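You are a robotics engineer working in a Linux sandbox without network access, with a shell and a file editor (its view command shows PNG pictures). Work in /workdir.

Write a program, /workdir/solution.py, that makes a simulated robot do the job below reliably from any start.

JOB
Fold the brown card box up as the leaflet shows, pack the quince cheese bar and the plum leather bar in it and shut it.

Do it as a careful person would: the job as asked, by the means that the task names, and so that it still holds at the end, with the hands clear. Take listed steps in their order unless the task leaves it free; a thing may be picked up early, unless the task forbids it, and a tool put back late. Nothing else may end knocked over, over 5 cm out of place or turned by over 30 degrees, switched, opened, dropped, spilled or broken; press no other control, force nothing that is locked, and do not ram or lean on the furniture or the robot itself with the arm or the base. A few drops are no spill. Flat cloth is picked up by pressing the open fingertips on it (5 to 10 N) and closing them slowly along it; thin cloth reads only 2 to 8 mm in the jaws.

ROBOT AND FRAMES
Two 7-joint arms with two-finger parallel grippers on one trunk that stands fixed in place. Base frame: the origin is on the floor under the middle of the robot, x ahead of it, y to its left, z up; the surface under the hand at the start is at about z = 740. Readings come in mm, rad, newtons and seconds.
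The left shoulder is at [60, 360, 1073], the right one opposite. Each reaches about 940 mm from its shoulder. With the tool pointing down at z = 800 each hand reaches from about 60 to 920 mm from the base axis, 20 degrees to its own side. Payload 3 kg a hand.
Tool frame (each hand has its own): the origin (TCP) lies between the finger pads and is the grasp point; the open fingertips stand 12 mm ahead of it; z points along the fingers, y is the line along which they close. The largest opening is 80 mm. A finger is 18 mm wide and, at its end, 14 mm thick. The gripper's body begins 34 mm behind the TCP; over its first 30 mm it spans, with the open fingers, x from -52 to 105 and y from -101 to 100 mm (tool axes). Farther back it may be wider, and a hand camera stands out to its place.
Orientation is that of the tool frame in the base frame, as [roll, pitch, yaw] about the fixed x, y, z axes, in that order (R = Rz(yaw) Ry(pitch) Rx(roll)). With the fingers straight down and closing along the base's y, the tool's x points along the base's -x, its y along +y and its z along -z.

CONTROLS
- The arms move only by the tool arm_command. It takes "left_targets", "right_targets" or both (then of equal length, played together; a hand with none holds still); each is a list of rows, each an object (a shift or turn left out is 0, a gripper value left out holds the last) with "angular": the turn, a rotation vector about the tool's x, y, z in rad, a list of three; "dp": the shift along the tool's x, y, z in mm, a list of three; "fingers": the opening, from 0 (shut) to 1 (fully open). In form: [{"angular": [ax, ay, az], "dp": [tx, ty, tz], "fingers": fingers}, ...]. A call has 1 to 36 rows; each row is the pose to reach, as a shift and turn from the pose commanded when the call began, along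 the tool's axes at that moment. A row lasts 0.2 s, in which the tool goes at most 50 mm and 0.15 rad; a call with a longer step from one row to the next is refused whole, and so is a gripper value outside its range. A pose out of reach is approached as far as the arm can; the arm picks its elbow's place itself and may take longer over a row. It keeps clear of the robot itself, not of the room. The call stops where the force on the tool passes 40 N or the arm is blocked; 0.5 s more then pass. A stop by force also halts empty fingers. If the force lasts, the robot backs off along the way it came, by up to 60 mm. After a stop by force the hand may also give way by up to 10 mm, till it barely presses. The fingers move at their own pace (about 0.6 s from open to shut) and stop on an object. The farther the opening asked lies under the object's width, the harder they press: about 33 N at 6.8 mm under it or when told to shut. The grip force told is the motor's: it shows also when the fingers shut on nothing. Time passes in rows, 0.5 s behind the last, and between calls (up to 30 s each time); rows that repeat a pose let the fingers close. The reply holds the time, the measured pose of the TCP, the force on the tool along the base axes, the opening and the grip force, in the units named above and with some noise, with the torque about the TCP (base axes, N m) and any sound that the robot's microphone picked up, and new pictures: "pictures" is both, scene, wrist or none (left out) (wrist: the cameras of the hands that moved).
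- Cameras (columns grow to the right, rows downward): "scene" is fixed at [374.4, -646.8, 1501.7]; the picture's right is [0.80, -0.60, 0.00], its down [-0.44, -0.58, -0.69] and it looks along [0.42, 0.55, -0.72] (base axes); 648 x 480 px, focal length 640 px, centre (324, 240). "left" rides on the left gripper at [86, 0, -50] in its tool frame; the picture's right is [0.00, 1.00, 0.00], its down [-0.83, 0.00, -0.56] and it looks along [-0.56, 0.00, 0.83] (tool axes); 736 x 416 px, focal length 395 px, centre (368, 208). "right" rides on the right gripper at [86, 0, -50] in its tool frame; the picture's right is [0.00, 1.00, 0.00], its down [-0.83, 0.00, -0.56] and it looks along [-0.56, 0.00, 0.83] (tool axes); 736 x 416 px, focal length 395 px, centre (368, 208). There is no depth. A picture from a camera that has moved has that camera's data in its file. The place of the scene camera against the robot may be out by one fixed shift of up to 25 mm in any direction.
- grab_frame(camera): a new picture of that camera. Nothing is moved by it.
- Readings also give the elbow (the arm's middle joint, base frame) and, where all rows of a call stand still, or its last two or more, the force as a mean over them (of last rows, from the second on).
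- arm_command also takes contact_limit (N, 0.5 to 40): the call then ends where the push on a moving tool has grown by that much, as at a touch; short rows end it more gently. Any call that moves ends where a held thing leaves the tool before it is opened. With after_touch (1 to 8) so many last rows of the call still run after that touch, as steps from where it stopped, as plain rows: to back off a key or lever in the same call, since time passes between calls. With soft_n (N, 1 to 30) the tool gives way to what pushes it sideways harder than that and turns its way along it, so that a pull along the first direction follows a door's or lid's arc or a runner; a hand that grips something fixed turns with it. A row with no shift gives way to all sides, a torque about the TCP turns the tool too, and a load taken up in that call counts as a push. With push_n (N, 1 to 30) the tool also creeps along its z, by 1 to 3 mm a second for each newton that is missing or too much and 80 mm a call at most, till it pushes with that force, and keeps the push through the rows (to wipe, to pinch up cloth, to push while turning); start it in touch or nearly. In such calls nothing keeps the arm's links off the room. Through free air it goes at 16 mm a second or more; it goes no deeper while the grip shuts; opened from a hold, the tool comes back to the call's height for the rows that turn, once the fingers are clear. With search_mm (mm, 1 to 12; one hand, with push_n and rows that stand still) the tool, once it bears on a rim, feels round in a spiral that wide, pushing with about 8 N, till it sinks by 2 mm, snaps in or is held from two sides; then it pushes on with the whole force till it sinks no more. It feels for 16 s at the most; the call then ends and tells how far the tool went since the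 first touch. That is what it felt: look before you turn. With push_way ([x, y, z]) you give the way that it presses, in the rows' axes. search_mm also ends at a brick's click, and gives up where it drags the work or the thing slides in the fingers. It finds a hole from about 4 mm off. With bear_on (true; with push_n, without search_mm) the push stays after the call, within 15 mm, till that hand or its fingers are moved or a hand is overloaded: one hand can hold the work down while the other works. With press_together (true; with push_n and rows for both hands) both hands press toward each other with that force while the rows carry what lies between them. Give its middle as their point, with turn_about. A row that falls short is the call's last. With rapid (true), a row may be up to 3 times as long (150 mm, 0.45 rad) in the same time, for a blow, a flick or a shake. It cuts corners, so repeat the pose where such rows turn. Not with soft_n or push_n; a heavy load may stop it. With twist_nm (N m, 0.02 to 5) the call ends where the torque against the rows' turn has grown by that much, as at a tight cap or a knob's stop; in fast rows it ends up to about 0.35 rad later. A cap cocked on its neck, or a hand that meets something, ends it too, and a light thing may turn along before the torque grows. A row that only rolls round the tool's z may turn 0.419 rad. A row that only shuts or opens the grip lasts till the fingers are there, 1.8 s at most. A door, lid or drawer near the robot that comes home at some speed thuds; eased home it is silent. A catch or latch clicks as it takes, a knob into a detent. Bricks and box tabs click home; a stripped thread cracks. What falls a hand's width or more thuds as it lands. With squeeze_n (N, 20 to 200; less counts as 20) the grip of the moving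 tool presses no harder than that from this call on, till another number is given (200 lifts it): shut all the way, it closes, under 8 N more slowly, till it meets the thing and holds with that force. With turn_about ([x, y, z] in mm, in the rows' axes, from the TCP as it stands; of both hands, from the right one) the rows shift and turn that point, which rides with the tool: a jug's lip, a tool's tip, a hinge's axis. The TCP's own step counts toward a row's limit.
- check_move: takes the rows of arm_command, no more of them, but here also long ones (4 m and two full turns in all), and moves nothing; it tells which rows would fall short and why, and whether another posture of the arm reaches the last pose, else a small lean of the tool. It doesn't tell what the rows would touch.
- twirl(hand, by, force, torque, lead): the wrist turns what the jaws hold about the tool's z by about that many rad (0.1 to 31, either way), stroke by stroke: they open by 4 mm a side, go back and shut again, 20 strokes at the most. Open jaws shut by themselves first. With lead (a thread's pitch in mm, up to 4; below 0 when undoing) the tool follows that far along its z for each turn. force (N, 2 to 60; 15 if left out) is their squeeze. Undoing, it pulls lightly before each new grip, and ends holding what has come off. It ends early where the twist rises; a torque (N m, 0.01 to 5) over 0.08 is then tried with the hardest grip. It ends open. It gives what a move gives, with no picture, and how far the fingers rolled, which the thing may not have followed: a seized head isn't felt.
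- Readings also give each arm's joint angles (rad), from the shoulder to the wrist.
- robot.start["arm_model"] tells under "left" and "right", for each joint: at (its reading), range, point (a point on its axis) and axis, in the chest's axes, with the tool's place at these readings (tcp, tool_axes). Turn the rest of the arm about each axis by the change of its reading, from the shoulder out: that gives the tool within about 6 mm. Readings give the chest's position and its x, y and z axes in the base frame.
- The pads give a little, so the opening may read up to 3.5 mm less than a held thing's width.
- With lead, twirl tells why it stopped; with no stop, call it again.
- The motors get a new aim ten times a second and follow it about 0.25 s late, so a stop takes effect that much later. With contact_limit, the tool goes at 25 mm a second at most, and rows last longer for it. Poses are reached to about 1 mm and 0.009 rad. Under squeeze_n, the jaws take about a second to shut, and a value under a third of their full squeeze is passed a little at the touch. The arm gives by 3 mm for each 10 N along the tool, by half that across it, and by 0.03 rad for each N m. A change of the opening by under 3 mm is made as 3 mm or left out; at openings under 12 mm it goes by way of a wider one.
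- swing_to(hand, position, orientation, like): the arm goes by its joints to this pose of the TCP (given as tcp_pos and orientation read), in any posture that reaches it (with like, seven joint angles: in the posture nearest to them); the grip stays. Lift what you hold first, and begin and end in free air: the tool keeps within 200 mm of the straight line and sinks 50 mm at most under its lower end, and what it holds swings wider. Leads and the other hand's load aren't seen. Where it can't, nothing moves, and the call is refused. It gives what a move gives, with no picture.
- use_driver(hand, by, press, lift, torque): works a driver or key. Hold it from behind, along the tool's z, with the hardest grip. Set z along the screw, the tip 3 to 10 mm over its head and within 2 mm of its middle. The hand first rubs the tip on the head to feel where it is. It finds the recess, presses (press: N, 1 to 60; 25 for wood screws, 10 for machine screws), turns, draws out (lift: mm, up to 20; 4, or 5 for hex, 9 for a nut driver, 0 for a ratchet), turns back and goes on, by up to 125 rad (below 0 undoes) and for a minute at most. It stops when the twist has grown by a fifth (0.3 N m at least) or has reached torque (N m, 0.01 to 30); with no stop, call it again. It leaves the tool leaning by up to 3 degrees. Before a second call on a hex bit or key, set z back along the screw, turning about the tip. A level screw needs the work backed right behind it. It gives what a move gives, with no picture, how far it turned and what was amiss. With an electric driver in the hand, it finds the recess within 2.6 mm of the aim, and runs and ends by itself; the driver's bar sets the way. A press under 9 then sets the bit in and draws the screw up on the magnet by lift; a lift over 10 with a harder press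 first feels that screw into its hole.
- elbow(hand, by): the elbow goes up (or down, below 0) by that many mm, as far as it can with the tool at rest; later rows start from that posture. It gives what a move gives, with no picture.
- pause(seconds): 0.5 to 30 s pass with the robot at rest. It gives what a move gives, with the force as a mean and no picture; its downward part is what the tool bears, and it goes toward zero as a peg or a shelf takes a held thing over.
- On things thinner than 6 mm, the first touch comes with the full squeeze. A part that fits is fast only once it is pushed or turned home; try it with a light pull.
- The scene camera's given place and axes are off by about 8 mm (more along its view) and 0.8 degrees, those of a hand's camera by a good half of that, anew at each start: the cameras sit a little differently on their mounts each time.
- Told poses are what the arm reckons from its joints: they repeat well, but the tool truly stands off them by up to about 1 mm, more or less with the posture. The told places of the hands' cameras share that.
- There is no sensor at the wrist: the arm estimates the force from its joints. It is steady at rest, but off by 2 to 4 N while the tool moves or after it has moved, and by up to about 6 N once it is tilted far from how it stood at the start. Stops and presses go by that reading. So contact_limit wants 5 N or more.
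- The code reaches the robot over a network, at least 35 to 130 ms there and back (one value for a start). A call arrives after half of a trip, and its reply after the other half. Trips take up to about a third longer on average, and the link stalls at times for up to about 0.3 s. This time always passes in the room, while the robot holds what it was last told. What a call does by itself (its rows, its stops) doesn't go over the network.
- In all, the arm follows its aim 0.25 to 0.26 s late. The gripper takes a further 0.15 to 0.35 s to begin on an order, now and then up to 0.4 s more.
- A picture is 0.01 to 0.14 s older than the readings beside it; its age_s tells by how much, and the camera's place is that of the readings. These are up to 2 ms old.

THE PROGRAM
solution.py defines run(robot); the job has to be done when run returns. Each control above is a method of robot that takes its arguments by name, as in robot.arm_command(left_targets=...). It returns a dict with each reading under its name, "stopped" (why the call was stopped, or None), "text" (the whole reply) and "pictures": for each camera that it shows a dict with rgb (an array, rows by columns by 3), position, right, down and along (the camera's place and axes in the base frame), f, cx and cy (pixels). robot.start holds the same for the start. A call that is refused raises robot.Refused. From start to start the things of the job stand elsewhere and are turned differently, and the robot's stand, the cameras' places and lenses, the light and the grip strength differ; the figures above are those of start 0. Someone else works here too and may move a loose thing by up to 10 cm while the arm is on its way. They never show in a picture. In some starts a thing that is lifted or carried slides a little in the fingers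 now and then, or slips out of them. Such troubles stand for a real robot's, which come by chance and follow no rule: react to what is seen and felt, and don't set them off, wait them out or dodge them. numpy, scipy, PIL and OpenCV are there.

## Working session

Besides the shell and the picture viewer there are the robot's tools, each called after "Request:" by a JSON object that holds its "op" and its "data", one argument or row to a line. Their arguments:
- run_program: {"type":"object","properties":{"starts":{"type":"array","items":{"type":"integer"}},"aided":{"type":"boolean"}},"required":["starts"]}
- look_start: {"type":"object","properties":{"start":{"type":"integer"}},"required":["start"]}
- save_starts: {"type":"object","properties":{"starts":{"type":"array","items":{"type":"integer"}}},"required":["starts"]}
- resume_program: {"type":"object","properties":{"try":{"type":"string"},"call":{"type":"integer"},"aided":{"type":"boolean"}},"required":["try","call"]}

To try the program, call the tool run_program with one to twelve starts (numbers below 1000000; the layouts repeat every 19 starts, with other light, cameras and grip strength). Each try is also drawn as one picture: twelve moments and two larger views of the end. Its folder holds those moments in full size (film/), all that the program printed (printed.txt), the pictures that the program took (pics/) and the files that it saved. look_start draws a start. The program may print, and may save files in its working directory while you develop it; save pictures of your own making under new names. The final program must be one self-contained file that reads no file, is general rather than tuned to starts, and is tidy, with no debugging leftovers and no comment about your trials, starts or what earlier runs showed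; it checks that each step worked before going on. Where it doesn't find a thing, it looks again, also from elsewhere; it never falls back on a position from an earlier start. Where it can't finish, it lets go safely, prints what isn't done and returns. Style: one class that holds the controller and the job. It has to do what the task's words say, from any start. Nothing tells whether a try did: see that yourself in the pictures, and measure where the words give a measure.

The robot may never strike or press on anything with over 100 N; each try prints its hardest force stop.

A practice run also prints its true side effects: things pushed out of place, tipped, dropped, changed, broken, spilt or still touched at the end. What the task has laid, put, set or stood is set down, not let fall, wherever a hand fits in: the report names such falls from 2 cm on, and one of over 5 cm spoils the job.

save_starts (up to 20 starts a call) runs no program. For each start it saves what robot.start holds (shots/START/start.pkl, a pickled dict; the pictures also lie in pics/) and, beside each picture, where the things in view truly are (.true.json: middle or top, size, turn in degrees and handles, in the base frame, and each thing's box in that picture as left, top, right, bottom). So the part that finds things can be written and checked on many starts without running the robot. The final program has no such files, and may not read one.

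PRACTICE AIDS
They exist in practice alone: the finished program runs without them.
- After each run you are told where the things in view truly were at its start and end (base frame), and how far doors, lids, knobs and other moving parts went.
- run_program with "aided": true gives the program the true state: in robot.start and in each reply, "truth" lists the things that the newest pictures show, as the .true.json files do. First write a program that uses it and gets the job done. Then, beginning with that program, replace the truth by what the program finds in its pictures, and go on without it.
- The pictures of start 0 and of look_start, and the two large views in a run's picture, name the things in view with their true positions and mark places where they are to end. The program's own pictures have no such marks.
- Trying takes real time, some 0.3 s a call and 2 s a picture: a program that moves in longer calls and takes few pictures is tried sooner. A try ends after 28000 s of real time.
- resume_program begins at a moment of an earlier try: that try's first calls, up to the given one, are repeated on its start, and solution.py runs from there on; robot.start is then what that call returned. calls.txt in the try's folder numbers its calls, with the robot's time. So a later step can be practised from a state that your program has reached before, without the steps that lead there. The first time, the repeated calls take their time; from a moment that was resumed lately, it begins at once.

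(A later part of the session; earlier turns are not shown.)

Request:
{"op": "run_program", "data": {
  "starts": [3,13,9,14],
  "aided": true
}}

```text
start 3: the program ran to its end; ended at 918 s after 446 calls; force stops 0; side effects: none; picture: runs/041_start3/film.png
truly, at the start (base frame, mm): brown card box middle [684.0, -155.0, 741.0], turned 155.0 degrees; quince cheese bar middle [582.0, 165.0, 750.0], turned 53.0 degrees; brown card box inside top [684.0, -156.0, 743.0], turned 155.0 degrees; plum leather bar middle [766.0, 89.0, 750.0], turned 106.0 degrees; brown card box right front ear middle [628.0, -4.0, 741.0], turned to -0.0 degrees (shut 90.0, open 0.0); brown card box right lid wing middle [495.0, -309.0, 741.0], turned to 0.0 degrees (shut 90.0, open 0.0); brown card box right back ear middle [533.0, -205.0, 741.0], turned to 0.0 degrees (shut 90.0, open 0.0); brown card box inner wall middle [755.0, -6.0, 741.0], turned to 0.0 degrees (shut 90.0, open 0.0); brown card box wall top middle [743.0, -30.0, 741.0], turned to -0.0 degrees (shut 90.0, open 0.0); brown card box lid middle [592.0, -351.0, 741.0], turned to -0.0 degrees (shut 90.0, open 0.0); brown card box front wall middle [732.0, -55.0, 741.0], turned to -0.0 degrees (shut 90.0, open 0.0); brown card box back wall middle [637.0, -255.0, 741.0], turned to -0.0 degrees (shut 90.0, open 0.0); brown card box right side middle [580.0, -106.0, 741.0], turned to 0.0 degrees (shut 90.0, open 0.0); brown card box lid flap middle [549.0, -442.0, 741.0], turned to 0.0 degrees (shut 90.0, open 0.0); brown card box left lid wing middle [687.0, -398.0, 741.0], turned to 0.0 degrees (shut 90.0, open 0.0); brown card box left back ear middle [742.0, -304.0, 741.0], turned to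 0.0 degrees (shut 90.0, open 0.0)
truly, at the end (base frame, mm): brown card box middle [615.0, 196.0, 741.0], turned 180.0 degrees; quince cheese bar middle [577.0, 194.0, 753.0], turned 89.0 degrees; brown card box inside top [615.0, 195.0, 743.0], turned 180.0 degrees; plum leather bar middle [648.0, 193.0, 753.0], turned 89.0 degrees; brown card box wall top middle [616.0, 312.0, 783.0], turned to 48.7 degrees (shut 90.0, open 0.0); brown card box inner wall middle [616.0, 289.0, 793.0], turned to 61.0 degrees (shut 90.0, open 0.0); brown card box right front ear middle [549.0, 283.0, 770.0], turned to 83.6 degrees (shut 90.0, open 0.0); brown card box front wall middle [616.0, 298.0, 761.0], turned to 51.9 degrees (shut 90.0, open 0.0); brown card box left front ear middle [682.0, 282.0, 770.0], turned to 84.1 degrees (shut 90.0, open 0.0); brown card box right side middle [520.0, 197.0, 765.0], turned to 81.2 degrees (shut 90.0, open 0.0); brown card box lid flap middle [614.0, 78.0, 949.0], turned to 63.5 degrees (shut 90.0, open 0.0); brown card box right lid wing middle [528.0, 88.0, 863.0], turned to 92.4 degrees (shut 90.0, open 0.0); brown card box left side middle [710.0, 196.0, 765.0], turned to 81.0 degrees (shut 90.0, open 0.0); brown card box lid middle [614.0, 69.0, 858.0], turned to 37.1 degrees (shut 90.0, open 0.0); brown card box right back ear middle [546.0, 111.0, 769.0], turned to 83.7 degrees (shut 90.0, open 0.0); brown card box left lid wing middle [700.0, 86.0, 863.0], turned to 94.5 degrees (shut 90.0, open 0.0)
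truly, parts that move: brown card box right front ear turns from 90 (shut) to 0 (open) degrees: -0 at the start, -4.1 to 146.7 on the way, 83.6 at the end; brown card box right lid wing turns from 90 (shut) to 0 (open) degrees: 0 at the start, 0 to 156.8 on the way, 92.4 at the end; brown card box right back ear turns from 90 (shut) to 0 (open) degrees: 0 at the start, -4.1 to 146.8 on the way, 83.7 at the end; brown card box inner wall turns from 90 (shut) to 0 (open) degrees: 0 at the start, 0 to 110.5 on the way, 61 at the end; brown card box wall top turns from 90 (shut) to 0 (open) degrees: -0 at the start, -0.1 to 97.6 on the way, 48.7 at the end; brown card box lid turns from 90 (shut) to 0 (open) degrees: -0 at the start, -1.9 to 69.3 on the way, 37.1 at the end; brown card box front wall turns from 90 (shut) to 0 (open) degrees: -0 at the start, -3.2 to 90.5 on the way, 51.9 at the end; brown card box back wall turns from 90 (shut) to 0 (open) degrees: -0 at the start, -1 to 94 on the way, 86.1 at the end
90 e++=90
ok c254 t473 back wall raised | front=52 top=49 inner=60 back=32 s-=81 e-+=84 s+=81 e++=84
  look 257 r t476 sh0.69 (63 -81 177.9)  err x-3.5 y-13.8 yaw-0.1 BAD
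ok c268 t506 lid lie flat | back=0 e++=87
ok c285 t540 flap bent | flap=47 e++=84
  look 287 l t541 sh0.80 (43 -129 176.5) w+=6 err x-3.6 y0.6 yaw-0.5 w+6.1 BAD
ok c300 t568 a wing bent | w+=50
ok c307 t586 a wing stand | w+=95
  look 317 r t609 sh0.83 (86 85 -0.3) w-=7 err x-0.9 y2.8 yaw-0.3 w-6.1 BAD
ok c323 t625 a wing bent | w-=51
  look 330 r t642 sh0.74 (92 79 0.5) w-=94 err x-1.1 y-3.9 yaw-0.5 w-1.7 BAD
ok c330 t642 a wing stand | w-=92
ok c332 t644 box ready for packing | 
ok c350 t668 box ready for packing | e++=87
While the box is not shut: the right hand fell short
While letting go, the right hand fell short
  look 396 l t754 sh0.95 (94 197 -1.0) lid=1 back=67 err x-0.4 y0.8 yaw-1.0 lid-36.4 back-19.2 BAD
While the box is not shut: the left hand has no hold of the card
  look 401 l t770 sh0.95 (94 197 -1.0) lid=1 back=65 err x-0.5 y1.1 yaw-1.0 lid-36.4 back-21.1 BAD
While the box is not shut: the left hand has no hold of the card
  look 406 l t787 sh0.95 (93 197 -1.0) lid=1 back=65 err x-0.6 y1.1 yaw-1.0 lid-36.4 back-21.2 BAD
While the box is not shut: the left hand has no hold of the card
  look 411 l t803 sh0.96 (94 197 -0.9) lid=1 back=65 err x-0.3 y1.2 yaw-0.9 lid-36.1 back-21.0 BAD
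While the box is not shut: the left hand has no hold of the card
  look 416 l t819 sh0.95 (93 197 -0.9) lid=1 back=65 err x-0.6 y1.3 yaw-0.9 lid-36.0 back-21.2 BAD
While the box is not shut: the left hand has no hold of the card
  look 421 l t835 sh0.95 (93 197 -0.9) lid=1 back=65 err x-0.6 y1.2 yaw-0.9 lid-36.5 back-21.2 BAD
While the box is not shut: the left hand has no hold of the card
  look 426 l t851 sh0.93 (93 197 -0.9) lid=1 back=65 err x-0.6 y1.5 yaw-0.9 lid-36.1 back-21.2 BAD
While the box is not shut: the left hand has no hold of the card
  look 431 l t867 sh0.96 (93 198 -1.0) lid=1 back=65 err x-0.6 y1.6 yaw-1.0 lid-36.2 back-21.3 BAD
While the box is not shut: the left hand has no hold of the card
  look 436 l t883 sh0.96 (93 197 -0.9) lid=1 back=65 err x-0.6 y1.5 yaw-0.9 lid-36.2 back-21.4 BAD
While the box is not shut: the left hand has no hold of the card
  look 441 l t900 sh0.95 (94 198 -0.9) lid=1 back=65 err x-0.3 y1.6 yaw-0.9 lid-36.4 back-21.0 BAD
While the box is not shut: the left hand has no hold of the card
Given up: the box is not shut. Not done: packing and shutting

start 13: the program ran to its end; ended at 702 s after 306 calls; force stops 1, the hardest at 40 N; side effects: none; picture: runs/041_start13/film.png
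truly, at the start (base frame, mm): brown card box middle [701.0, -147.0, 741.0], turned -174.0 degrees; quince cheese bar middle [667.0, 112.0, 750.0], turned 122.0 degrees; brown card box inside top [701.0, -149.0, 743.0], turned -174.0 degrees; plum leather bar middle [899.0, 167.0, 750.0], turned -5.0 degrees; brown card box right back ear middle [599.0, -270.0, 741.0], turned to 0.0 degrees (shut 90.0, open 0.0); brown card box right lid wing middle [621.0, -377.0, 741.0], turned to 0.0 degrees (shut 90.0, open 0.0); brown card box right side middle [586.0, -160.0, 741.0], turned to 0.0 degrees (shut 90.0, open 0.0); brown card box back wall middle [713.0, -258.0, 741.0], turned to -0.0 degrees (shut 90.0, open 0.0); brown card box lid middle [725.0, -362.0, 741.0], turned to 0.0 degrees (shut 90.0, open 0.0); brown card box right front ear middle [574.0, -49.0, 741.0], turned to -0.0 degrees (shut 90.0, open 0.0); brown card box lid flap middle [736.0, -463.0, 741.0], turned to 0.0 degrees (shut 90.0, open 0.0); brown card box left back ear middle [828.0, -244.0, 741.0], turned to 0.0 degrees (shut 90.0, open 0.0); brown card box left lid wing middle [830.0, -354.0, 741.0], turned to 0.0 degrees (shut 90.0, open 0.0); brown card box front wall middle [689.0, -37.0, 741.0], turned to -0.0 degrees (shut 90.0, open 0.0); brown card box left side middle [816.0, -135.0, 741.0], turned to 0.0 degrees (shut 90.0, open 0.0); brown card box wall top middle [686.0, -10.0, 741.0], turned to -0.0 degrees (shut 90.0, open 0.0)
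truly, at the end (base frame, mm): brown card box middle [664.0, -80.0, 741.0], turned -1.0 degrees; quince cheese bar middle [747.0, 324.0, 750.0], turned 90.0 degrees; brown card box inside top [664.0, -78.0, 743.0], turned -1.0 degrees; plum leather bar middle [832.0, 324.0, 750.0], turned -90.0 degrees; brown card box lid flap middle [668.0, 231.0, 761.0], turned to 46.5 degrees (shut 90.0, open 0.0); brown card box wall top middle [663.0, -196.0, 782.0], turned to 48.8 degrees (shut 90.0, open 0.0); brown card box inner wall middle [663.0, -173.0, 793.0], turned to 61.3 degrees (shut 90.0, open 0.0); brown card box left front ear middle [597.0, -165.0, 770.0], turned to 84.0 degrees (shut 90.0, open 0.0); brown card box front wall middle [663.0, -181.0, 760.0], turned to 50.8 degrees (shut 90.0, open 0.0); brown card box left lid wing middle [580.0, 140.0, 764.0], turned to 90.5 degrees (shut 90.0, open 0.0); brown card box lid middle [667.0, 137.0, 745.0], turned to -1.0 degrees (shut 90.0, open 0.0); brown card box left side middle [569.0, -79.0, 765.0], turned to 81.0 degrees (shut 90.0, open 0.0); brown card box right lid wing middle [772.0, 139.0, 745.0], turned to 0.7 degrees (shut 90.0, open 0.0)
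truly, parts that move: brown card box right back ear turns from 90 (shut) to 0 (open) degrees: 0 at the start, -4.3 to 146.7 on the way, 83.2 at the end; brown card box right lid wing turns from 90 (shut) to 0 (open) degrees: 0 at the start, 0 to 0.7 on the way, 0.7 at the end; brown card box right side turns from 90 (shut) to 0 (open) degrees: 0 at the start, 0 to 136.6 on the way, 80.9 at the end; brown card box back wall turns from 90 (shut) to 0 (open) degrees: -0 at the start, -1.4 to 89.9 on the way, 2.2 at the end; brown card box lid turns from 90 (shut) to 0 (open) degrees: 0 at the start, -2.3 to 1.1 on the way, -1 at the end; brown card box right front ear turns from 90 (shut) to 0 (open) degrees: -0 at the start, -4.3 to 146.9 on the way, 84.1 at the end; brown card box lid flap turns from 90 (shut) to 0 (open) degrees: 0 at the start, 0 to 87.1 on the way, 46.5 at the end; brown card box left back ear turns from 90 (shut) to 0 (open) degrees: 0 at the start, -2.6 to 147.6 on the way, 83.8 at the end
by 11.0 mm and 0.0 rad)
While letting go, the right hand fell short
  !! 285 right hand out of reach, approached as far as the arm can: row 25 (row 25: the arm is stretched; short by 7.0 mm and 0.052 rad)
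While a wing is not bent: the right hand fell short
  !! 286 right hand out of reach, approached as far as the arm can: row 4 (row 4: the arm is stretched; short by 11.0 mm and 0.0 rad)
While letting go, the right hand fell short
  !! 287 right hand out of reach, approached as far as the arm can: row 4 (row 4: joint 4 at its end (1 is at the shoulder); short by 9.0 mm and 0.07 rad)
While a wing is not bent: the right hand fell short
  !! 288 right hand out of reach, approached as far as the arm can: row 5 (row 5: the arm is stretched; short by 10.0 mm and 0.0 rad)
  !! 291 right hand out of reach, approached as far as the arm can: row 25 (row 25: the arm is stretched; short by 6.0 mm and 0.035 rad)
While a wing is not bent: the right hand fell short
  !! 292 right hand out of reach, approached as far as the arm can: row 4 (row 4: the arm is stretched; short by 10.0 mm and 0.0 rad)
While letting go, the right hand fell short
  !! 295 right hand out of reach, approached as far as the arm can: row 25 (row 25: the arm is stretched; short by 7.0 mm and 0.052 rad)
While a wing is not bent: the right hand fell short
  !! 296 right hand out of reach, approached as far as the arm can: row 4 (row 4: the arm is stretched; short by 11.0 mm and 0.0 rad)
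While letting go, the right hand fell short
  !! 299 right hand out of reach, approached as far as the arm can: row 25 (row 25: the arm is stretched; short by 7.0 mm and 0.052 rad)
While a wing is not bent: the right hand fell short
  !! 300 right hand out of reach, approached as far as the arm can: row 4 (row 4: the arm is stretched; short by 11.0 mm and 0.0 rad)
While letting go, the right hand fell short
  !! 303 right hand out of reach, approached as far as the arm can: row 25 (row 25: the arm is stretched; short by 8.0 mm and 0.052 rad)
While a wing is not bent: the right hand fell short
  !! 304 right hand out of reach, approached as far as the arm can: row 4 (row 4: the arm is stretched; short by 11.0 mm and 0.0 rad)
While letting go, the right hand fell short
Given up: a wing is not bent. Not done: folding the lid, packing and shutting
  !! 305 right hand out of reach, approached as far as the arm can: row 4 (row 4: the arm is stretched; short by 20.0 mm and 0.0 rad)
While letting go, the right hand fell short

start 9: the program ran to its end; ended at 719 s after 356 calls; force stops 1, the hardest at 40 N; side effects: none; picture: runs/041_start9/film.png
truly, at the start (base frame, mm): brown card box middle [701.0, -274.0, 741.0], turned 148.0 degrees; quince cheese bar middle [710.0, -15.0, 750.0], turned -58.0 degrees; brown card box inside top [700.0, -275.0, 743.0], turned 148.0 degrees; plum leather bar middle [911.0, -126.0, 750.0], turned -66.0 degrees; brown card box right back ear middle [545.0, -307.0, 741.0], turned to 0.0 degrees (shut 90.0, open 0.0); brown card box right lid wing middle [496.0, -405.0, 741.0], turned to 0.0 degrees (shut 90.0, open 0.0); brown card box right side middle [603.0, -213.0, 741.0], turned to 0.0 degrees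 (shut 90.0, open 0.0); brown card box right front ear middle [662.0, -118.0, 741.0], turned to -0.0 degrees (shut 90.0, open 0.0); brown card box back wall middle [643.0, -368.0, 741.0], turned to -0.0 degrees (shut 90.0, open 0.0); brown card box lid middle [587.0, -458.0, 741.0], turned to 0.0 degrees (shut 90.0, open 0.0); brown card box lid flap middle [534.0, -544.0, 741.0], turned to 0.0 degrees (shut 90.0, open 0.0)
truly, at the end (base frame, mm): brown card box wall top middle [619.0, 287.0, 790.0], turned to 80.6 degrees (shut 90.0, open 0.0); brown card box front wall middle [619.0, 290.0, 766.0], turned to 89.5 degrees (shut 90.0, open 0.0); brown card box inner wall middle [619.0, 283.0, 767.0], turned to 98.4 degrees (shut 90.0, open 0.0); brown card box lid flap middle [619.0, 278.0, 765.0], turned to 85.6 degrees (shut 90.0, open 0.0); brown card box lid middle [618.0, 196.0, 787.0], turned to 94.1 degrees (shut 90.0, open 0.0); brown card box right side middle [526.0, 204.0, 766.0], turned to 89.5 degrees (shut 90.0, open 0.0); brown card box right lid wing middle [532.0, 200.0, 769.0], turned to 94.4 degrees (shut 90.0, open 0.0); brown card box left lid wing middle [703.0, 198.0, 769.0], turned to 95.1 degrees (shut 90.0, open 0.0); brown card box left side middle [709.0, 202.0, 766.0], turned to 89.8 degrees (shut 90.0, open 0.0); brown card box back wall middle [617.0, 116.0, 766.0], turned to 87.5 degrees (shut 90.0, open 0.0)
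truly, parts that move: brown card box right back ear turns from 90 (shut) to 0 (open) degrees: 0 at the start, -4.5 to 146.4 on the way, 89.7 at the end; brown card box right lid wing turns from 90 (shut) to 0 (open) degrees: 0 at the start, 0 to 160.4 on the way, 94.4 at the end; brown card box right side turns from 90 (shut) to 0 (open) degrees: 0 at the start, 0 to 136.7 on the way, 89.5 at the end; brown card box right front ear turns from 90 (shut) to 0 (open) degrees: -0 at the start, -4.5 to 147.1 on the way, 89.6 at the end; brown card box back wall turns from 90 (shut) to 0 (open) degrees: -0 at the start, -0.4 to 90.5 on the way, 87.5 at the end; brown card box lid turns from 90 (shut) to 0 (open) degrees: 0 at the start, -2.3 to 94.1 on the way, 94.1 at the end; brown card box lid flap turns from 90 (shut) to 0 (open) degrees: 0 at the start, 0 to 106.6 on the way, 85.6 at the end; brown card box front wall turns from 90 (shut) to 0 (open) degrees: -0 at the start, -2.3 to 90.6 on the way, 89.5 at the end
survey t28 edge 522 end 351 err -0.1 1.4 -0.4
  !! 50 stopped in row 12 (right hand): the force on the tool passed its limit at 40 N (the readings are from after the stop); the commanded pose is now the measured one
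While a side is not bent: the right hand was stopped: stopped in row 12 (right hand): the force on the tool passed its limit at 40 N (the readings are from after the stop); the commanded pose is now the measured one
ok c77 t141 a side bent | s-=50
ok c84 t159 a side stand | s-=80
ok c99 t194 a side bent | s+=50
ok c106 t212 a side stand | s+=81
ok c134 t270 ears are not folded in | e-+=84 e++=84
ok c156 t321 ears are not folded in | e--=83 e+-=84
ok c174 t357 front wall raised | front=28
ok c195 t393 front wall locked | front=90 top=75 inner=104 s-=91 e-+=90 s+=89 e++=90
ok c206 t417 back wall raised | back=32 s-=88
  !! 211 heard: click, click
ok c220 t450 lid lie flat | top=81 inner=98 back=0
ok c237 t484 flap bent | flap=47
ok c252 t512 a wing bent | w+=50
ok c259 t530 a wing stand | w+=95
  look 262 r t534 sh1.00 (91 -79 179.3) w-=0 err x0.3 y4.7 yaw-0.7 w--0.6 BAD
ok c275 t569 a wing bent | w-=50
ok c282 t587 a wing stand | w-=95
ok c284 t589 box ready for packing | 
ok c300 t612 box ready for packing | 
  look 329 r t660 sh1.00 (93 203 -1.0)  err x-0.3 y4.0 yaw0.0 BAD
While the box is not shut: the box has moved
  look 333 l t671 sh0.99 (93 200 -1.1) lid=5 back=35 err x-0.3 y0.5 yaw-0.1 lid-7.5 back3.0 BAD
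  look 338 r t683 sh0.99 (94 203 -1.8)  err x0.0 y4.3 yaw-0.8 BAD
  look 355 l t717 sh0.97 (96 203 -1.1) lid=85 back=89 err x-0.4 y0.4 yaw-0.1 lid-9.4 back1.5 BAD
ok c355 t717 box shut | back=88 lid=94 flap=86 e--=90 e+-=89
The box is folded, packed and shut.

start 14: the program ran to its end; ended at 830 s after 375 calls; force stops 0; side effects: none; picture: runs/041_start14/film.png
truly, at the start (base frame, mm): brown card box middle [729.0, -227.0, 741.0], turned -179.0 degrees; quince cheese bar middle [818.0, 205.0, 750.0], turned -9.0 degrees; brown card box inside top [729.0, -229.0, 743.0], turned -179.0 degrees; plum leather bar middle [890.0, 91.0, 750.0], turned -19.0 degrees; brown card box right side middle [613.0, -229.0, 741.0], turned to 0.0 degrees (shut 90.0, open 0.0); brown card box right back ear middle [615.0, -339.0, 741.0], turned to 0.0 degrees (shut 90.0, open 0.0); brown card box right front ear middle [612.0, -116.0, 741.0], turned to -0.0 degrees (shut 90.0, open 0.0); brown card box back wall middle [730.0, -338.0, 741.0], turned to -0.0 degrees (shut 90.0, open 0.0); brown card box right lid wing middle [626.0, -448.0, 741.0], turned to 0.0 degrees (shut 90.0, open 0.0); brown card box front wall middle [727.0, -116.0, 741.0], turned to -0.0 degrees (shut 90.0, open 0.0); brown card box wall top middle [727.0, -89.0, 741.0], turned to -0.0 degrees (shut 90.0, open 0.0); brown card box inner wall middle [726.0, -62.0, 741.0], turned to 0.0 degrees (shut 90.0, open 0.0); brown card box lid middle [732.0, -443.0, 741.0], turned to 0.0 degrees (shut 90.0, open 0.0); brown card box left side middle [844.0, -225.0, 741.0], turned to 0.0 degrees (shut 90.0, open 0.0); brown card box left back ear middle [846.0, -336.0, 741.0],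 turned to 0.0 degrees (shut 90.0, open 0.0); brown card box left front ear middle [843.0, -113.0, 741.0], turned to -0.0 degrees (shut 90.0, open 0.0)
truly, at the end (base frame, mm): brown card box middle [610.0, 211.0, 741.0], turned -179.0 degrees; quince cheese bar middle [576.0, 202.0, 753.0], turned -90.0 degrees; brown card box inside top [610.0, 209.0, 743.0], turned -179.0 degrees; plum leather bar middle [645.0, 201.0, 753.0], turned -90.0 degrees; brown card box wall top middle [609.0, 327.0, 783.0], turned to 49.2 degrees (shut 90.0, open 0.0); brown card box inner wall middle [610.0, 303.0, 793.0], turned to 62.5 degrees (shut 90.0, open 0.0); brown card box right front ear middle [544.0, 297.0, 769.0], turned to 83.4 degrees (shut 90.0, open 0.0); brown card box front wall middle [609.0, 313.0, 761.0], turned to 51.9 degrees (shut 90.0, open 0.0); brown card box left front ear middle [675.0, 298.0, 769.0], turned to 83.7 degrees (shut 90.0, open 0.0); brown card box right side middle [516.0, 210.0, 765.0], turned to 83.1 degrees (shut 90.0, open 0.0); brown card box right lid wing middle [526.0, 100.0, 862.0], turned to 94.0 degrees (shut 90.0, open 0.0); brown card box left side middle [705.0, 212.0, 765.0], turned to 83.0 degrees (shut 90.0, open 0.0); brown card box lid middle [612.0, 83.0, 857.0], turned to 37.9 degrees (shut 90.0, open 0.0); brown card box right back ear middle [543.0, 124.0, 769.0], turned to 83.7 degrees (shut 90.0, open 0.0); brown card box left lid wing middle [697.0, 102.0, 862.0], turned to 94.5 degrees (shut 90.0, open 0.0); brown card box left back ear middle [679.0, 126.0, 769.0], turned to 84.0 degrees (shut 90.0, open 0.0)
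truly, parts that move: brown card box right side turns from 90 (shut) to 0 (open) degrees: 0 at the start, 0 to 138 on the way, 83.1 at the end; brown card box right back ear turns from 90 (shut) to 0 (open) degrees: 0 at the start, -7.2 to 146.8 on the way, 83.7 at the end; brown card box right front ear turns from 90 (shut) to 0 (open) degrees: -0 at the start, -7.3 to 146.7 on the way, 83.4 at the end; brown card box back wall turns from 90 (shut) to 0 (open) degrees: -0 at the start, -1.4 to 92.5 on the way, 84.6 at the end; brown card box right lid wing turns from 90 (shut) to 0 (open) degrees: 0 at the start, 0 to 159.5 on the way, 94 at the end; brown card box front wall turns from 90 (shut) to 0 (open) degrees: -0 at the start, -0.9 to 90.6 on the way, 51.9 at the end; brown card box wall top turns from 90 (shut) to 0 (open) degrees: -0 at the start, -0.1 to 97.9 on the way, 49.2 at the end; brown card box inner wall turns from 90 (shut) to 0 (open) degrees: 0 at the start, 0 to 110.3 on the way, 62.5 at the end
=90 top=70 inner=108 s-=91 e-+=90 s+=89 e++=90
ok c183 t382 back wall raised | front=52 top=50 inner=62 back=32 s-=83 e-+=85 s+=83 e++=85
  look 186 r t386 sh0.73 (62 -77 179.5)  err x-1.3 y-15.8 yaw-0.5 BAD
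ok c197 t416 lid lie flat | back=0
ok c214 t449 flap bent | back=3 flap=46
  look 223 l t462 sh0.75 (86 -80 179.7) w+=7 err x-0.9 y-1.2 yaw-0.3 w+7.9 BAD
ok c229 t478 a wing bent | w+=50
ok c236 t495 a wing stand | w+=95
  look 246 r t519 sh0.78 (89 76 -0.2) w-=-1 err x-0.4 y-3.5 yaw-0.2 w--2.0 BAD
  look 252 r t536 sh0.72 (89 74 -0.2) w-=53 err x0.1 y-6.6 yaw-0.2 w-2.7 BAD
ok c252 t536 a wing bent | w-=50
ok c259 t554 a wing stand | w-=94
ok c261 t556 box ready for packing | 
ok c277 t577 box ready for packing | 
While the box is not shut: the box has moved
  look 310 l t637 sh0.96 (89 205 -0.2) lid=6 back=35 err x-0.0 y-1.0 yaw-0.2 lid-7.6 back4.6 BAD
While the box is not shut: the right hand fell short
While letting go, the right hand fell short
  look 330 l t683 sh0.91 (90 211 0.3) lid=1 back=65 err x0.6 y-0.5 yaw-0.7 lid-37.2 back-19.7 BAD
While the box is not shut: the left hand has no hold of the card
  look 335 l t699 sh0.87 (90 210 0.4) lid=1 back=65 err x1.0 y-0.8 yaw-0.6 lid-37.0 back-19.8 BAD
While the box is not shut: the left hand has no hold of the card
  look 340 l t715 sh0.88 (90 210 0.4) lid=0 back=66 err x1.0 y-0.8 yaw-0.6 lid-37.9 back-18.9 BAD
While the box is not shut: the left hand has no hold of the card
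  look 345 l t731 sh0.87 (90 210 0.3) lid=-0 back=65 err x1.1 y-0.7 yaw-0.7 lid-38.2 back-19.1 BAD
While the box is not shut: the left hand has no hold of the card
  look 350 l t747 sh0.88 (90 210 0.4) lid=-0 back=66 err x0.9 y-0.6 yaw-0.6 lid-38.1 back-18.9 BAD
While the box is not shut: the left hand has no hold of the card
  look 355 l t763 sh0.87 (90 210 0.3) lid=0 back=66 err x1.1 y-0.8 yaw-0.7 lid-37.7 back-18.5 BAD
While the box is not shut: the left hand has no hold of the card
  look 360 l t779 sh0.86 (90 210 0.3) lid=-0 back=66 err x1.0 y-0.6 yaw-0.7 lid-38.1 back-18.9 BAD
While the box is not shut: the left hand has no hold of the card
  look 365 l t795 sh0.87 (90 211 0.3) lid=0 back=66 err x1.0 y-0.5 yaw-0.7 lid-37.8 back-18.4 BAD
While the box is not shut: the left hand has no hold of the card
  look 370 l t812 sh0.87 (90 211 0.4) lid=-0 back=66 err x1.1 y-0.4 yaw-0.6 lid-38.4 back-19.1 BAD
While the box is not shut: the left hand has no hold of the card
Given up: the box is not shut. Not done: packing and shutting
```

```bash
cd /workdir; for s in 9 14 3 13; do echo == $s; n=$(grep -n "front wall raised" runs/041_start$s/trace.txt | cut -d: -f1); m=$(grep -n "lid lie flat" runs/041_start$s/trace.txt | cut -d: -f1); sed -n "$n,${m}p" runs/041_start$s/trace.txt | sed 's/box\[.*//; s/e--=[0-9]* //; s/e+-=[0-9]* //' | cut -c1-150 | awk -v s=$s '(s==9|| NR>8 && NR<27) {print}'; done
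```

```text
== 9
ok c174 t357 front wall raised | front=28
    c175 t358 r[588, -189, 970] o80.0 F[0, -1, 0] s-=80 e-+=84 front=28 s+=81 e++=84 
  look 176 r t358 sh0.83 (66 -61 179.5) front=27 err x-0.7 y2.2 yaw-0.5 front-0.7
    c177 t362 l[590, 68, 968] o79.6 F[-1, -1, -1] s-=80 e-+=84 front=28 s+=81 e++=84 
  look 178 l t362 sh0.94 (67 -62 179.8)  err x0.1 y1.3 yaw-0.2
    c179 t364 l[590, 29, 812] o79.6 F[0, 0, -1] s-=80 e-+=84 front=28 s+=81 e++=84 
    c180 t365 l[591, 29, 800] o78.8 F[-2, 1, 6] s-=82 e-+=84 front=28 s+=82 e++=84 
    c181 t367 l[591, 29, 792] o61.6 F[-1, 1, 9] s-=90 e-+=84 front=27 s+=90 e++=84 
  look 182 r t367 sh0.90 (67 -61 179.8)  err x-2.0 y1.9 yaw-0.2
    c183 t371 r[588, -304, 787] o50.0 F[-1, 1, -2] s-=90 e-+=84 front=24 s+=90 e++=84 
    c184 t374 r[588, -190, 828] o50.0 F[-1, -2, -1] s-=90 e-+=89 front=82 top=6 s+=90 inner=5 e++=89 
    c185 t376 r[589, -133, 798] o42.9 F[-1, -4, 3] s-=90 e-+=90 front=91 top=76 s+=90 inner=10 e++=90 
    c186 t378 r[589, -131, 768] o32.7 F[0, 2, 5] s-=90 e-+=90 front=90 top=98 s+=90 inner=52 e++=90 
    c187 t380 r[588, -135, 767] o22.0 F[-1, 7, 3] s-=90 e-+=90 front=89 top=94 s+=90 inner=66 e++=90 
    c188 t381 r[588, -140, 768] o9.1 F[-1, 0, 4] s-=92 e-+=90 front=90 top=72 s+=91 inner=109 e++=90 
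    c189 t382 r[588, -140, 768] o9.1 F[-4, 7, 12] s-=92 e-+=90 front=90 top=72 s+=91 inner=108 e++=90 
    c190 t383 r[588, -144, 766] o40.3 F[0, 1, 0] s-=92 e-+=90 front=90 top=74 s+=91 inner=105 e++=90 
    c191 t385 r[588, -144, 886] o40.3 F[-1, 0, -2] s-=92 e-+=90 front=90 top=74 s+=91 inner=105 e++=90 
    c192 t386 l[590, 30, 847] o59.7 F[0, 0, -4] s-=91 e-+=90 front=90 top=75 s+=89 inner=104 e++=90 
    c193 t390 l[538, 420, 1002] o79.6 F[0, 0, -1] s-=91 e-+=90 front=90 top=75 s+=89 inner=104 e++=90 
    c194 t393 r[589, -190, 970] o80.0 F[-1, 1, -2] s-=91 e-+=90 front=90 top=75 s+=89 inner=104 e++=90 
  look 195 r t393 sh0.89 (67 -55 179.2) front=89 err x-1.6 y2.3 yaw-0.8 front-0.3
ok c195 t393 front wall locked | front=90 top=75 inner=104 s-=91 e-+=90 s+=89 e++=90
    c196 t396 r[540, -420, 1000] o80.0 F[0, 0, 0] s-=91 e-+=90 front=90 top=75 s+=89 inner=104 e++=90 
    c197 t398 l[594, 189, 970] o79.6 F[0, 0, -2] s-=91 e-+=90 front=90 top=75 s+=89 inner=104 e++=90 
  look 198 l t398 sh0.96 (68 -55 179.6) back=1 err x-1.4 y2.1 yaw-0.4 back0.6
    c199 t402 l[590, -138, 777] o39.7 F[0, 0, 0] s-=91 e-+=90 front=90 top=75 s+=89 inner=104 e++=90 
    c200 t403 l[590, -138, 777] o9.3 F[0, 0, -1] s-=91 e-+=90 front=90 top=75 s+=89 inner=105 e++=90 
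    c201 t406 l[591, 73, 911] o9.3 F[1, 2, 0] s-=90 e-+=90 back=90 front=90 top=76 s+=89 inner=104 e++=90 
    c202 t408  s-=90 e-+=90 back=90 front=90 top=76 s+=89 inner=104 e++=90 
    c203 t411 l[591, -139, 779] o9.3 F[1, 0, 1] s-=89 e-+=90 back=32 front=90 top=75 s+=89 inner=105 e++=90 
    c204 t414 l[590, -138, 837] o40.5 F[2, -1, -2] s-=88 e-+=90 back=32 front=90 top=75 s+=88 inner=104 e++=90 
    c205 t417 l[591, 190, 970] o80.0 F[1, -2, -2] s-=88 e-+=90 back=32 front=90 top=75 s+=88 inner=104 e++=90 
  look 206 l t417 sh0.95 (68 -53 179.3) back=31 err x-1.2 y2.7 yaw-0.7 back-0.5
ok c206 t417 back wall raised | back=32 s-=88
  look 207 l t417 sh0.96 (68 -53 179.2) back=31 err x-1.3 y2.8 yaw-0.8 back-0.5
    c208 t420 r[589, -182, 969] o80.0 F[-3, 0, -1] s-=88 e-+=90 back=32 front=90 top=75 s+=88 inner=104 e++=90 
  look 209 r t420 sh0.99 (68 -53 179.2)  err x-1.3 y3.0 yaw-0.8
    c210 t422 r[589, -136, 812] o50.0 F[0, 0, -1] s-=88 e-+=90 back=32 front=90 top=75 s+=88 inner=104 e++=90 
  !! 211 heard: click, click
    c211 t424 r[589, -136, 804] o50.0 F[-5, 0, 11] s-=89 e-+=90 back=32 front=90 top=80 s+=89 inner=99 e++=90 
    c212 t430 l[592, 106, 840] o50.0 F[1, 1, -2] s-=89 e-+=90 back=32 front=90 top=80 s+=89 inner=98 e++=90 
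    c213 t434 l[592, 133, 757] o50.0 F[0, -1, -2] s-=89 e-+=90 back=2 lid=-2 front=90 top=80 s+=89 inner=98 e++=90 
    c214 t435 l[592, 133, 755] o50.0 F[-2, 1, 6] s-=89 e-+=90 front=90 top=80 s+=89 inner=98 e++=90 
    c215 t439  s-=89 e-+=90 front=90 top=80 s+=89 inner=98 e++=90 
    c216 t440 l[592, 134, 882] o50.0 F[1, -1, -2] s-=89 e-+=90 front=90 top=81 s+=89 inner=98 e++=90 
    c217 t442 r[588, -136, 859] o50.0 F[0, 0, -2] s-=89 e-+=90 front=90 top=81 s+=89 inner=98 e++=90 
    c218 t444 r[539, -420, 1000] o80.0 F[0, 1, -1] s-=89 e-+=90 front=90 top=81 s+=89 inner=98 e++=90 
    c219 t450 l[593, 190, 970] o80.0 F[1, -1, -1] s-=89 e-+=90 front=90 top=81 s+=89 inner=98 e++=90 
  look 220 l t450 sh0.97 (68 -53 179.4) back=1 err x-0.7 y2.7 yaw-0.6 back0.2
ok c220 t450 lid lie flat | top=81 inner=98 back=0
== 14
  look 159 r t332 sh0.90 (65 -59 180.0)  err x-0.3 y-1.6 yaw-0.0
    c160 t336 r[586, -304, 785] o49.7 F[-1, -2, 0] s-=90 e-+=83 front=25 s+=90 e++=84 
    c161 t339 r[586, -188, 828] o49.7 F[2, -5, 1] s-=90 e-+=89 front=82 top=6 inner=5 s+=90 e++=89 
    c162 t342 r[586, -131, 799] o43.6 F[1, -4, 4] s-=90 e-+=90 front=91 top=74 inner=11 s+=90 e++=90 
    c163 t344 r[586, -130, 767] o33.0 F[1, -2, 3] s-=90 e-+=90 front=90 top=98 inner=52 s+=90 e++=90 
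    c164 t345 r[586, -136, 766] o21.7 F[2, 1, 3] s-=91 e-+=90 front=89 top=91 inner=70 s+=90 e++=90 
    c165 t347 r[586, -140, 766] o9.2 F[-3, -6, 6] s-=92 e-+=90 front=90 top=71 inner=109 s+=91 e++=90 
    c166 t348 r[586, -140, 766] o9.2 F[-1, 2, 12] s-=92 e-+=90 front=90 top=71 inner=109 s+=91 e++=90 
    c167 t349 r[586, -143, 766] o40.2 F[1, 0, 2] s-=92 e-+=90 front=90 top=70 inner=109 s+=91 e++=90 
    c168 t350 r[585, -143, 885] o40.2 F[1, 1, 1] s-=92 e-+=90 front=90 top=70 inner=108 s+=91 e++=90 
    c169 t352 l[585, 32, 847] o59.9 F[-1, -1, -3] s-=91 e-+=90 front=90 top=70 inner=108 s+=89 e++=90 
    c170 t355 l[540, 421, 999] o80.0 F[0, -2, -1] s-=91 e-+=90 front=90 top=70 inner=108 s+=89 e++=90 
    c171 t359 r[586, -188, 970] o80.0 F[0, -2, 1] s-=91 e-+=90 front=90 top=70 inner=108 s+=89 e++=90 
  look 172 r t359 sh0.94 (63 -58 179.7) front=89 err x-0.5 y-0.8 yaw-0.3 front-0.8
ok c172 t359 front wall locked | front=90 top=70 inner=108 s-=91 e-+=90 s+=89 e++=90
    c173 t361 r[539, -421, 1000] o80.0 F[0, 1, -1] s-=91 e-+=90 front=90 top=70 inner=108 s+=89 e++=90 
    c174 t364 l[585, 185, 969] o80.0 F[-2, -2, -3] s-=91 e-+=90 front=90 top=70 inner=108 s+=89 e++=90 
  look 175 l t364 sh0.98 (64 -57 179.7) back=1 err x-0.2 y-0.1 yaw-0.3 back0.7
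== 3
  look 225 r t419 sh0.90 (64 -60 178.6)  err x-2.7 y0.8 yaw-0.4
    c226 t424 r[580, -306, 780] o50.2 F[2, 0, 0] e-+=85 front=22 s-=90 s+=90 e++=84 
    c227 t426 r[582, -190, 828] o49.8 F[1, -3, 1] e-+=89 inner=5 top=6 front=82 s-=92 s+=90 e++=89 
    c228 t429 r[584, -132, 800] o42.9 F[2, -5, 7] e-+=90 inner=15 top=69 front=90 s-=92 s+=90 e++=90 
    c229 t431 r[583, -130, 766] o33.1 F[0, 3, 5] e-+=90 inner=53 top=98 front=88 s-=92 s+=90 e++=90 
    c230 t432 r[583, -135, 766] o23.2 F[0, 5, 1] e-+=90 inner=63 top=96 front=89 s-=92 s+=90 e++=90 
    c231 t432 r[583, -137, 767] o19.8 F[-1, 1, 3] e-+=90 inner=78 top=86 front=89 s-=92 s+=91 e++=90 
    c232 t434 r[583, -141, 766] o13.3 F[2, 2, 0] e-+=90 inner=100 top=72 front=89 s-=92 s+=91 e++=90 
    c233 t434 r[583, -142, 766] o11.8 F[1, 6, -2] e-+=90 inner=107 top=70 front=90 s-=92 s+=91 e++=90 
    c234 t435 r[582, -144, 766] o12.2 F[1, 4, -2] e-+=90 inner=110 top=70 front=90 s-=92 s+=91 e++=90 
    c235 t437 r[583, -144, 766] o10.3 F[2, 2, 0] e-+=90 inner=109 top=71 front=90 s-=92 s+=91 e++=90 
    c236 t438 r[583, -145, 766] o9.1 F[-1, -3, 0] e-+=90 inner=109 top=71 front=90 s-=92 s+=91 e++=90 
    c237 t439 r[583, -144, 766] o9.1 F[-4, -4, 9] e-+=90 inner=109 top=71 front=90 s-=92 s+=91 e++=90 
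    c238 t440 r[583, -144, 766] o40.3 F[1, 0, -1] e-+=90 inner=108 top=71 front=90 s-=92 s+=91 e++=90 
    c239 t441 r[582, -144, 886] o40.3 F[0, 0, -1] e-+=90 inner=108 top=71 front=90 s-=92 s+=92 e++=90 
    c240 t443 l[590, 30, 846] o59.7 F[1, 0, -1] e-+=90 inner=108 top=71 front=90 s-=92 s+=90 e++=90 
    c241 t446 l[540, 420, 998] o79.8 F[-1, 1, 1] e-+=90 inner=108 top=71 front=90 s-=92 s+=90 e++=90 
    c242 t450 r[581, -190, 970] o80.2 F[1, 0, 0] e-+=90 inner=108 top=71 front=90 s-=92 s+=90 e++=90 
== 13
  look 173 r t367 sh0.94 (63 -59 179.9)  err x-2.2 y-0.3 yaw-0.1
    c174 t371 r[632, -302, 788] o49.6 F[2, 0, -2] s-=89 e-+=84 front=27 s+=89 e++=84 
    c175 t374 r[632, -188, 827] o49.6 F[3, -2, 0] s-=89 e-+=89 front=83 s+=89 top=6 inner=5 e++=89 
    c176 t377 r[633, -130, 799] o43.3 F[2, -4, 3] s-=89 e-+=90 front=91 s+=89 top=76 inner=10 e++=91 
    c177 t379 r[633, -128, 766] o32.8 F[0, 2, 4] s-=90 e-+=90 front=90 s+=90 top=97 inner=50 e++=90 
    c178 t380 r[632, -135, 766] o22.5 F[1, 4, 1] s-=90 e-+=90 front=89 s+=90 top=95 inner=65 e++=90 
    c179 t381 r[632, -138, 767] o12.8 F[2, -2, 2] s-=91 e-+=90 front=90 s+=91 top=70 inner=104 e++=90 
    c180 t383 r[632, -139, 767] o9.4 F[-2, 0, 2] s-=92 e-+=90 front=90 s+=92 top=70 inner=110 e++=90 
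    c181 t384 r[632, -140, 767] o10.5 F[1, 5, -1] s-=92 e-+=90 front=90 s+=92 top=69 inner=111 e++=90 
    c182 t384 r[632, -141, 767] o11.5 F[2, 5, -1] s-=92 e-+=90 front=90 s+=92 top=68 inner=112 e++=90 
    c183 t385 r[632, -142, 767] o10.1 F[1, 1, 3] s-=92 e-+=90 front=90 s+=92 top=71 inner=109 e++=90 
    c184 t386 r[632, -142, 767] o9.2 F[0, 0, 2] s-=92 e-+=90 front=90 s+=92 top=71 inner=109 e++=90 
    c185 t387 r[632, -142, 767] o9.2 F[-3, -1, 11] s-=92 e-+=90 front=90 s+=92 top=72 inner=109 e++=90 
    c186 t388 r[632, -142, 766] o40.1 F[1, 0, 0] s-=92 e-+=90 front=90 s+=92 top=71 inner=108 e++=90 
    c187 t389 r[632, -142, 886] o40.1 F[1, -1, -1] s-=92 e-+=90 front=90 s+=92 top=71 inner=108 e++=90 
    c188 t390 l[632, 32, 846] o60.9 F[0, 1, 0] s-=92 e-+=90 front=90 s+=92 top=71 inner=108 e++=90 
    c189 t394 l[540, 420, 1001] o79.8 F[1, 1, -1] s-=92 e-+=90 front=90 s+=92 top=71 inner=108 e++=90 
    c190 t397 r[632, -188, 969] o80.0 F[1, 0, -1] s-=92 e-+=90 front=90 s+=92 top=71 inner=108 e++=90 
```

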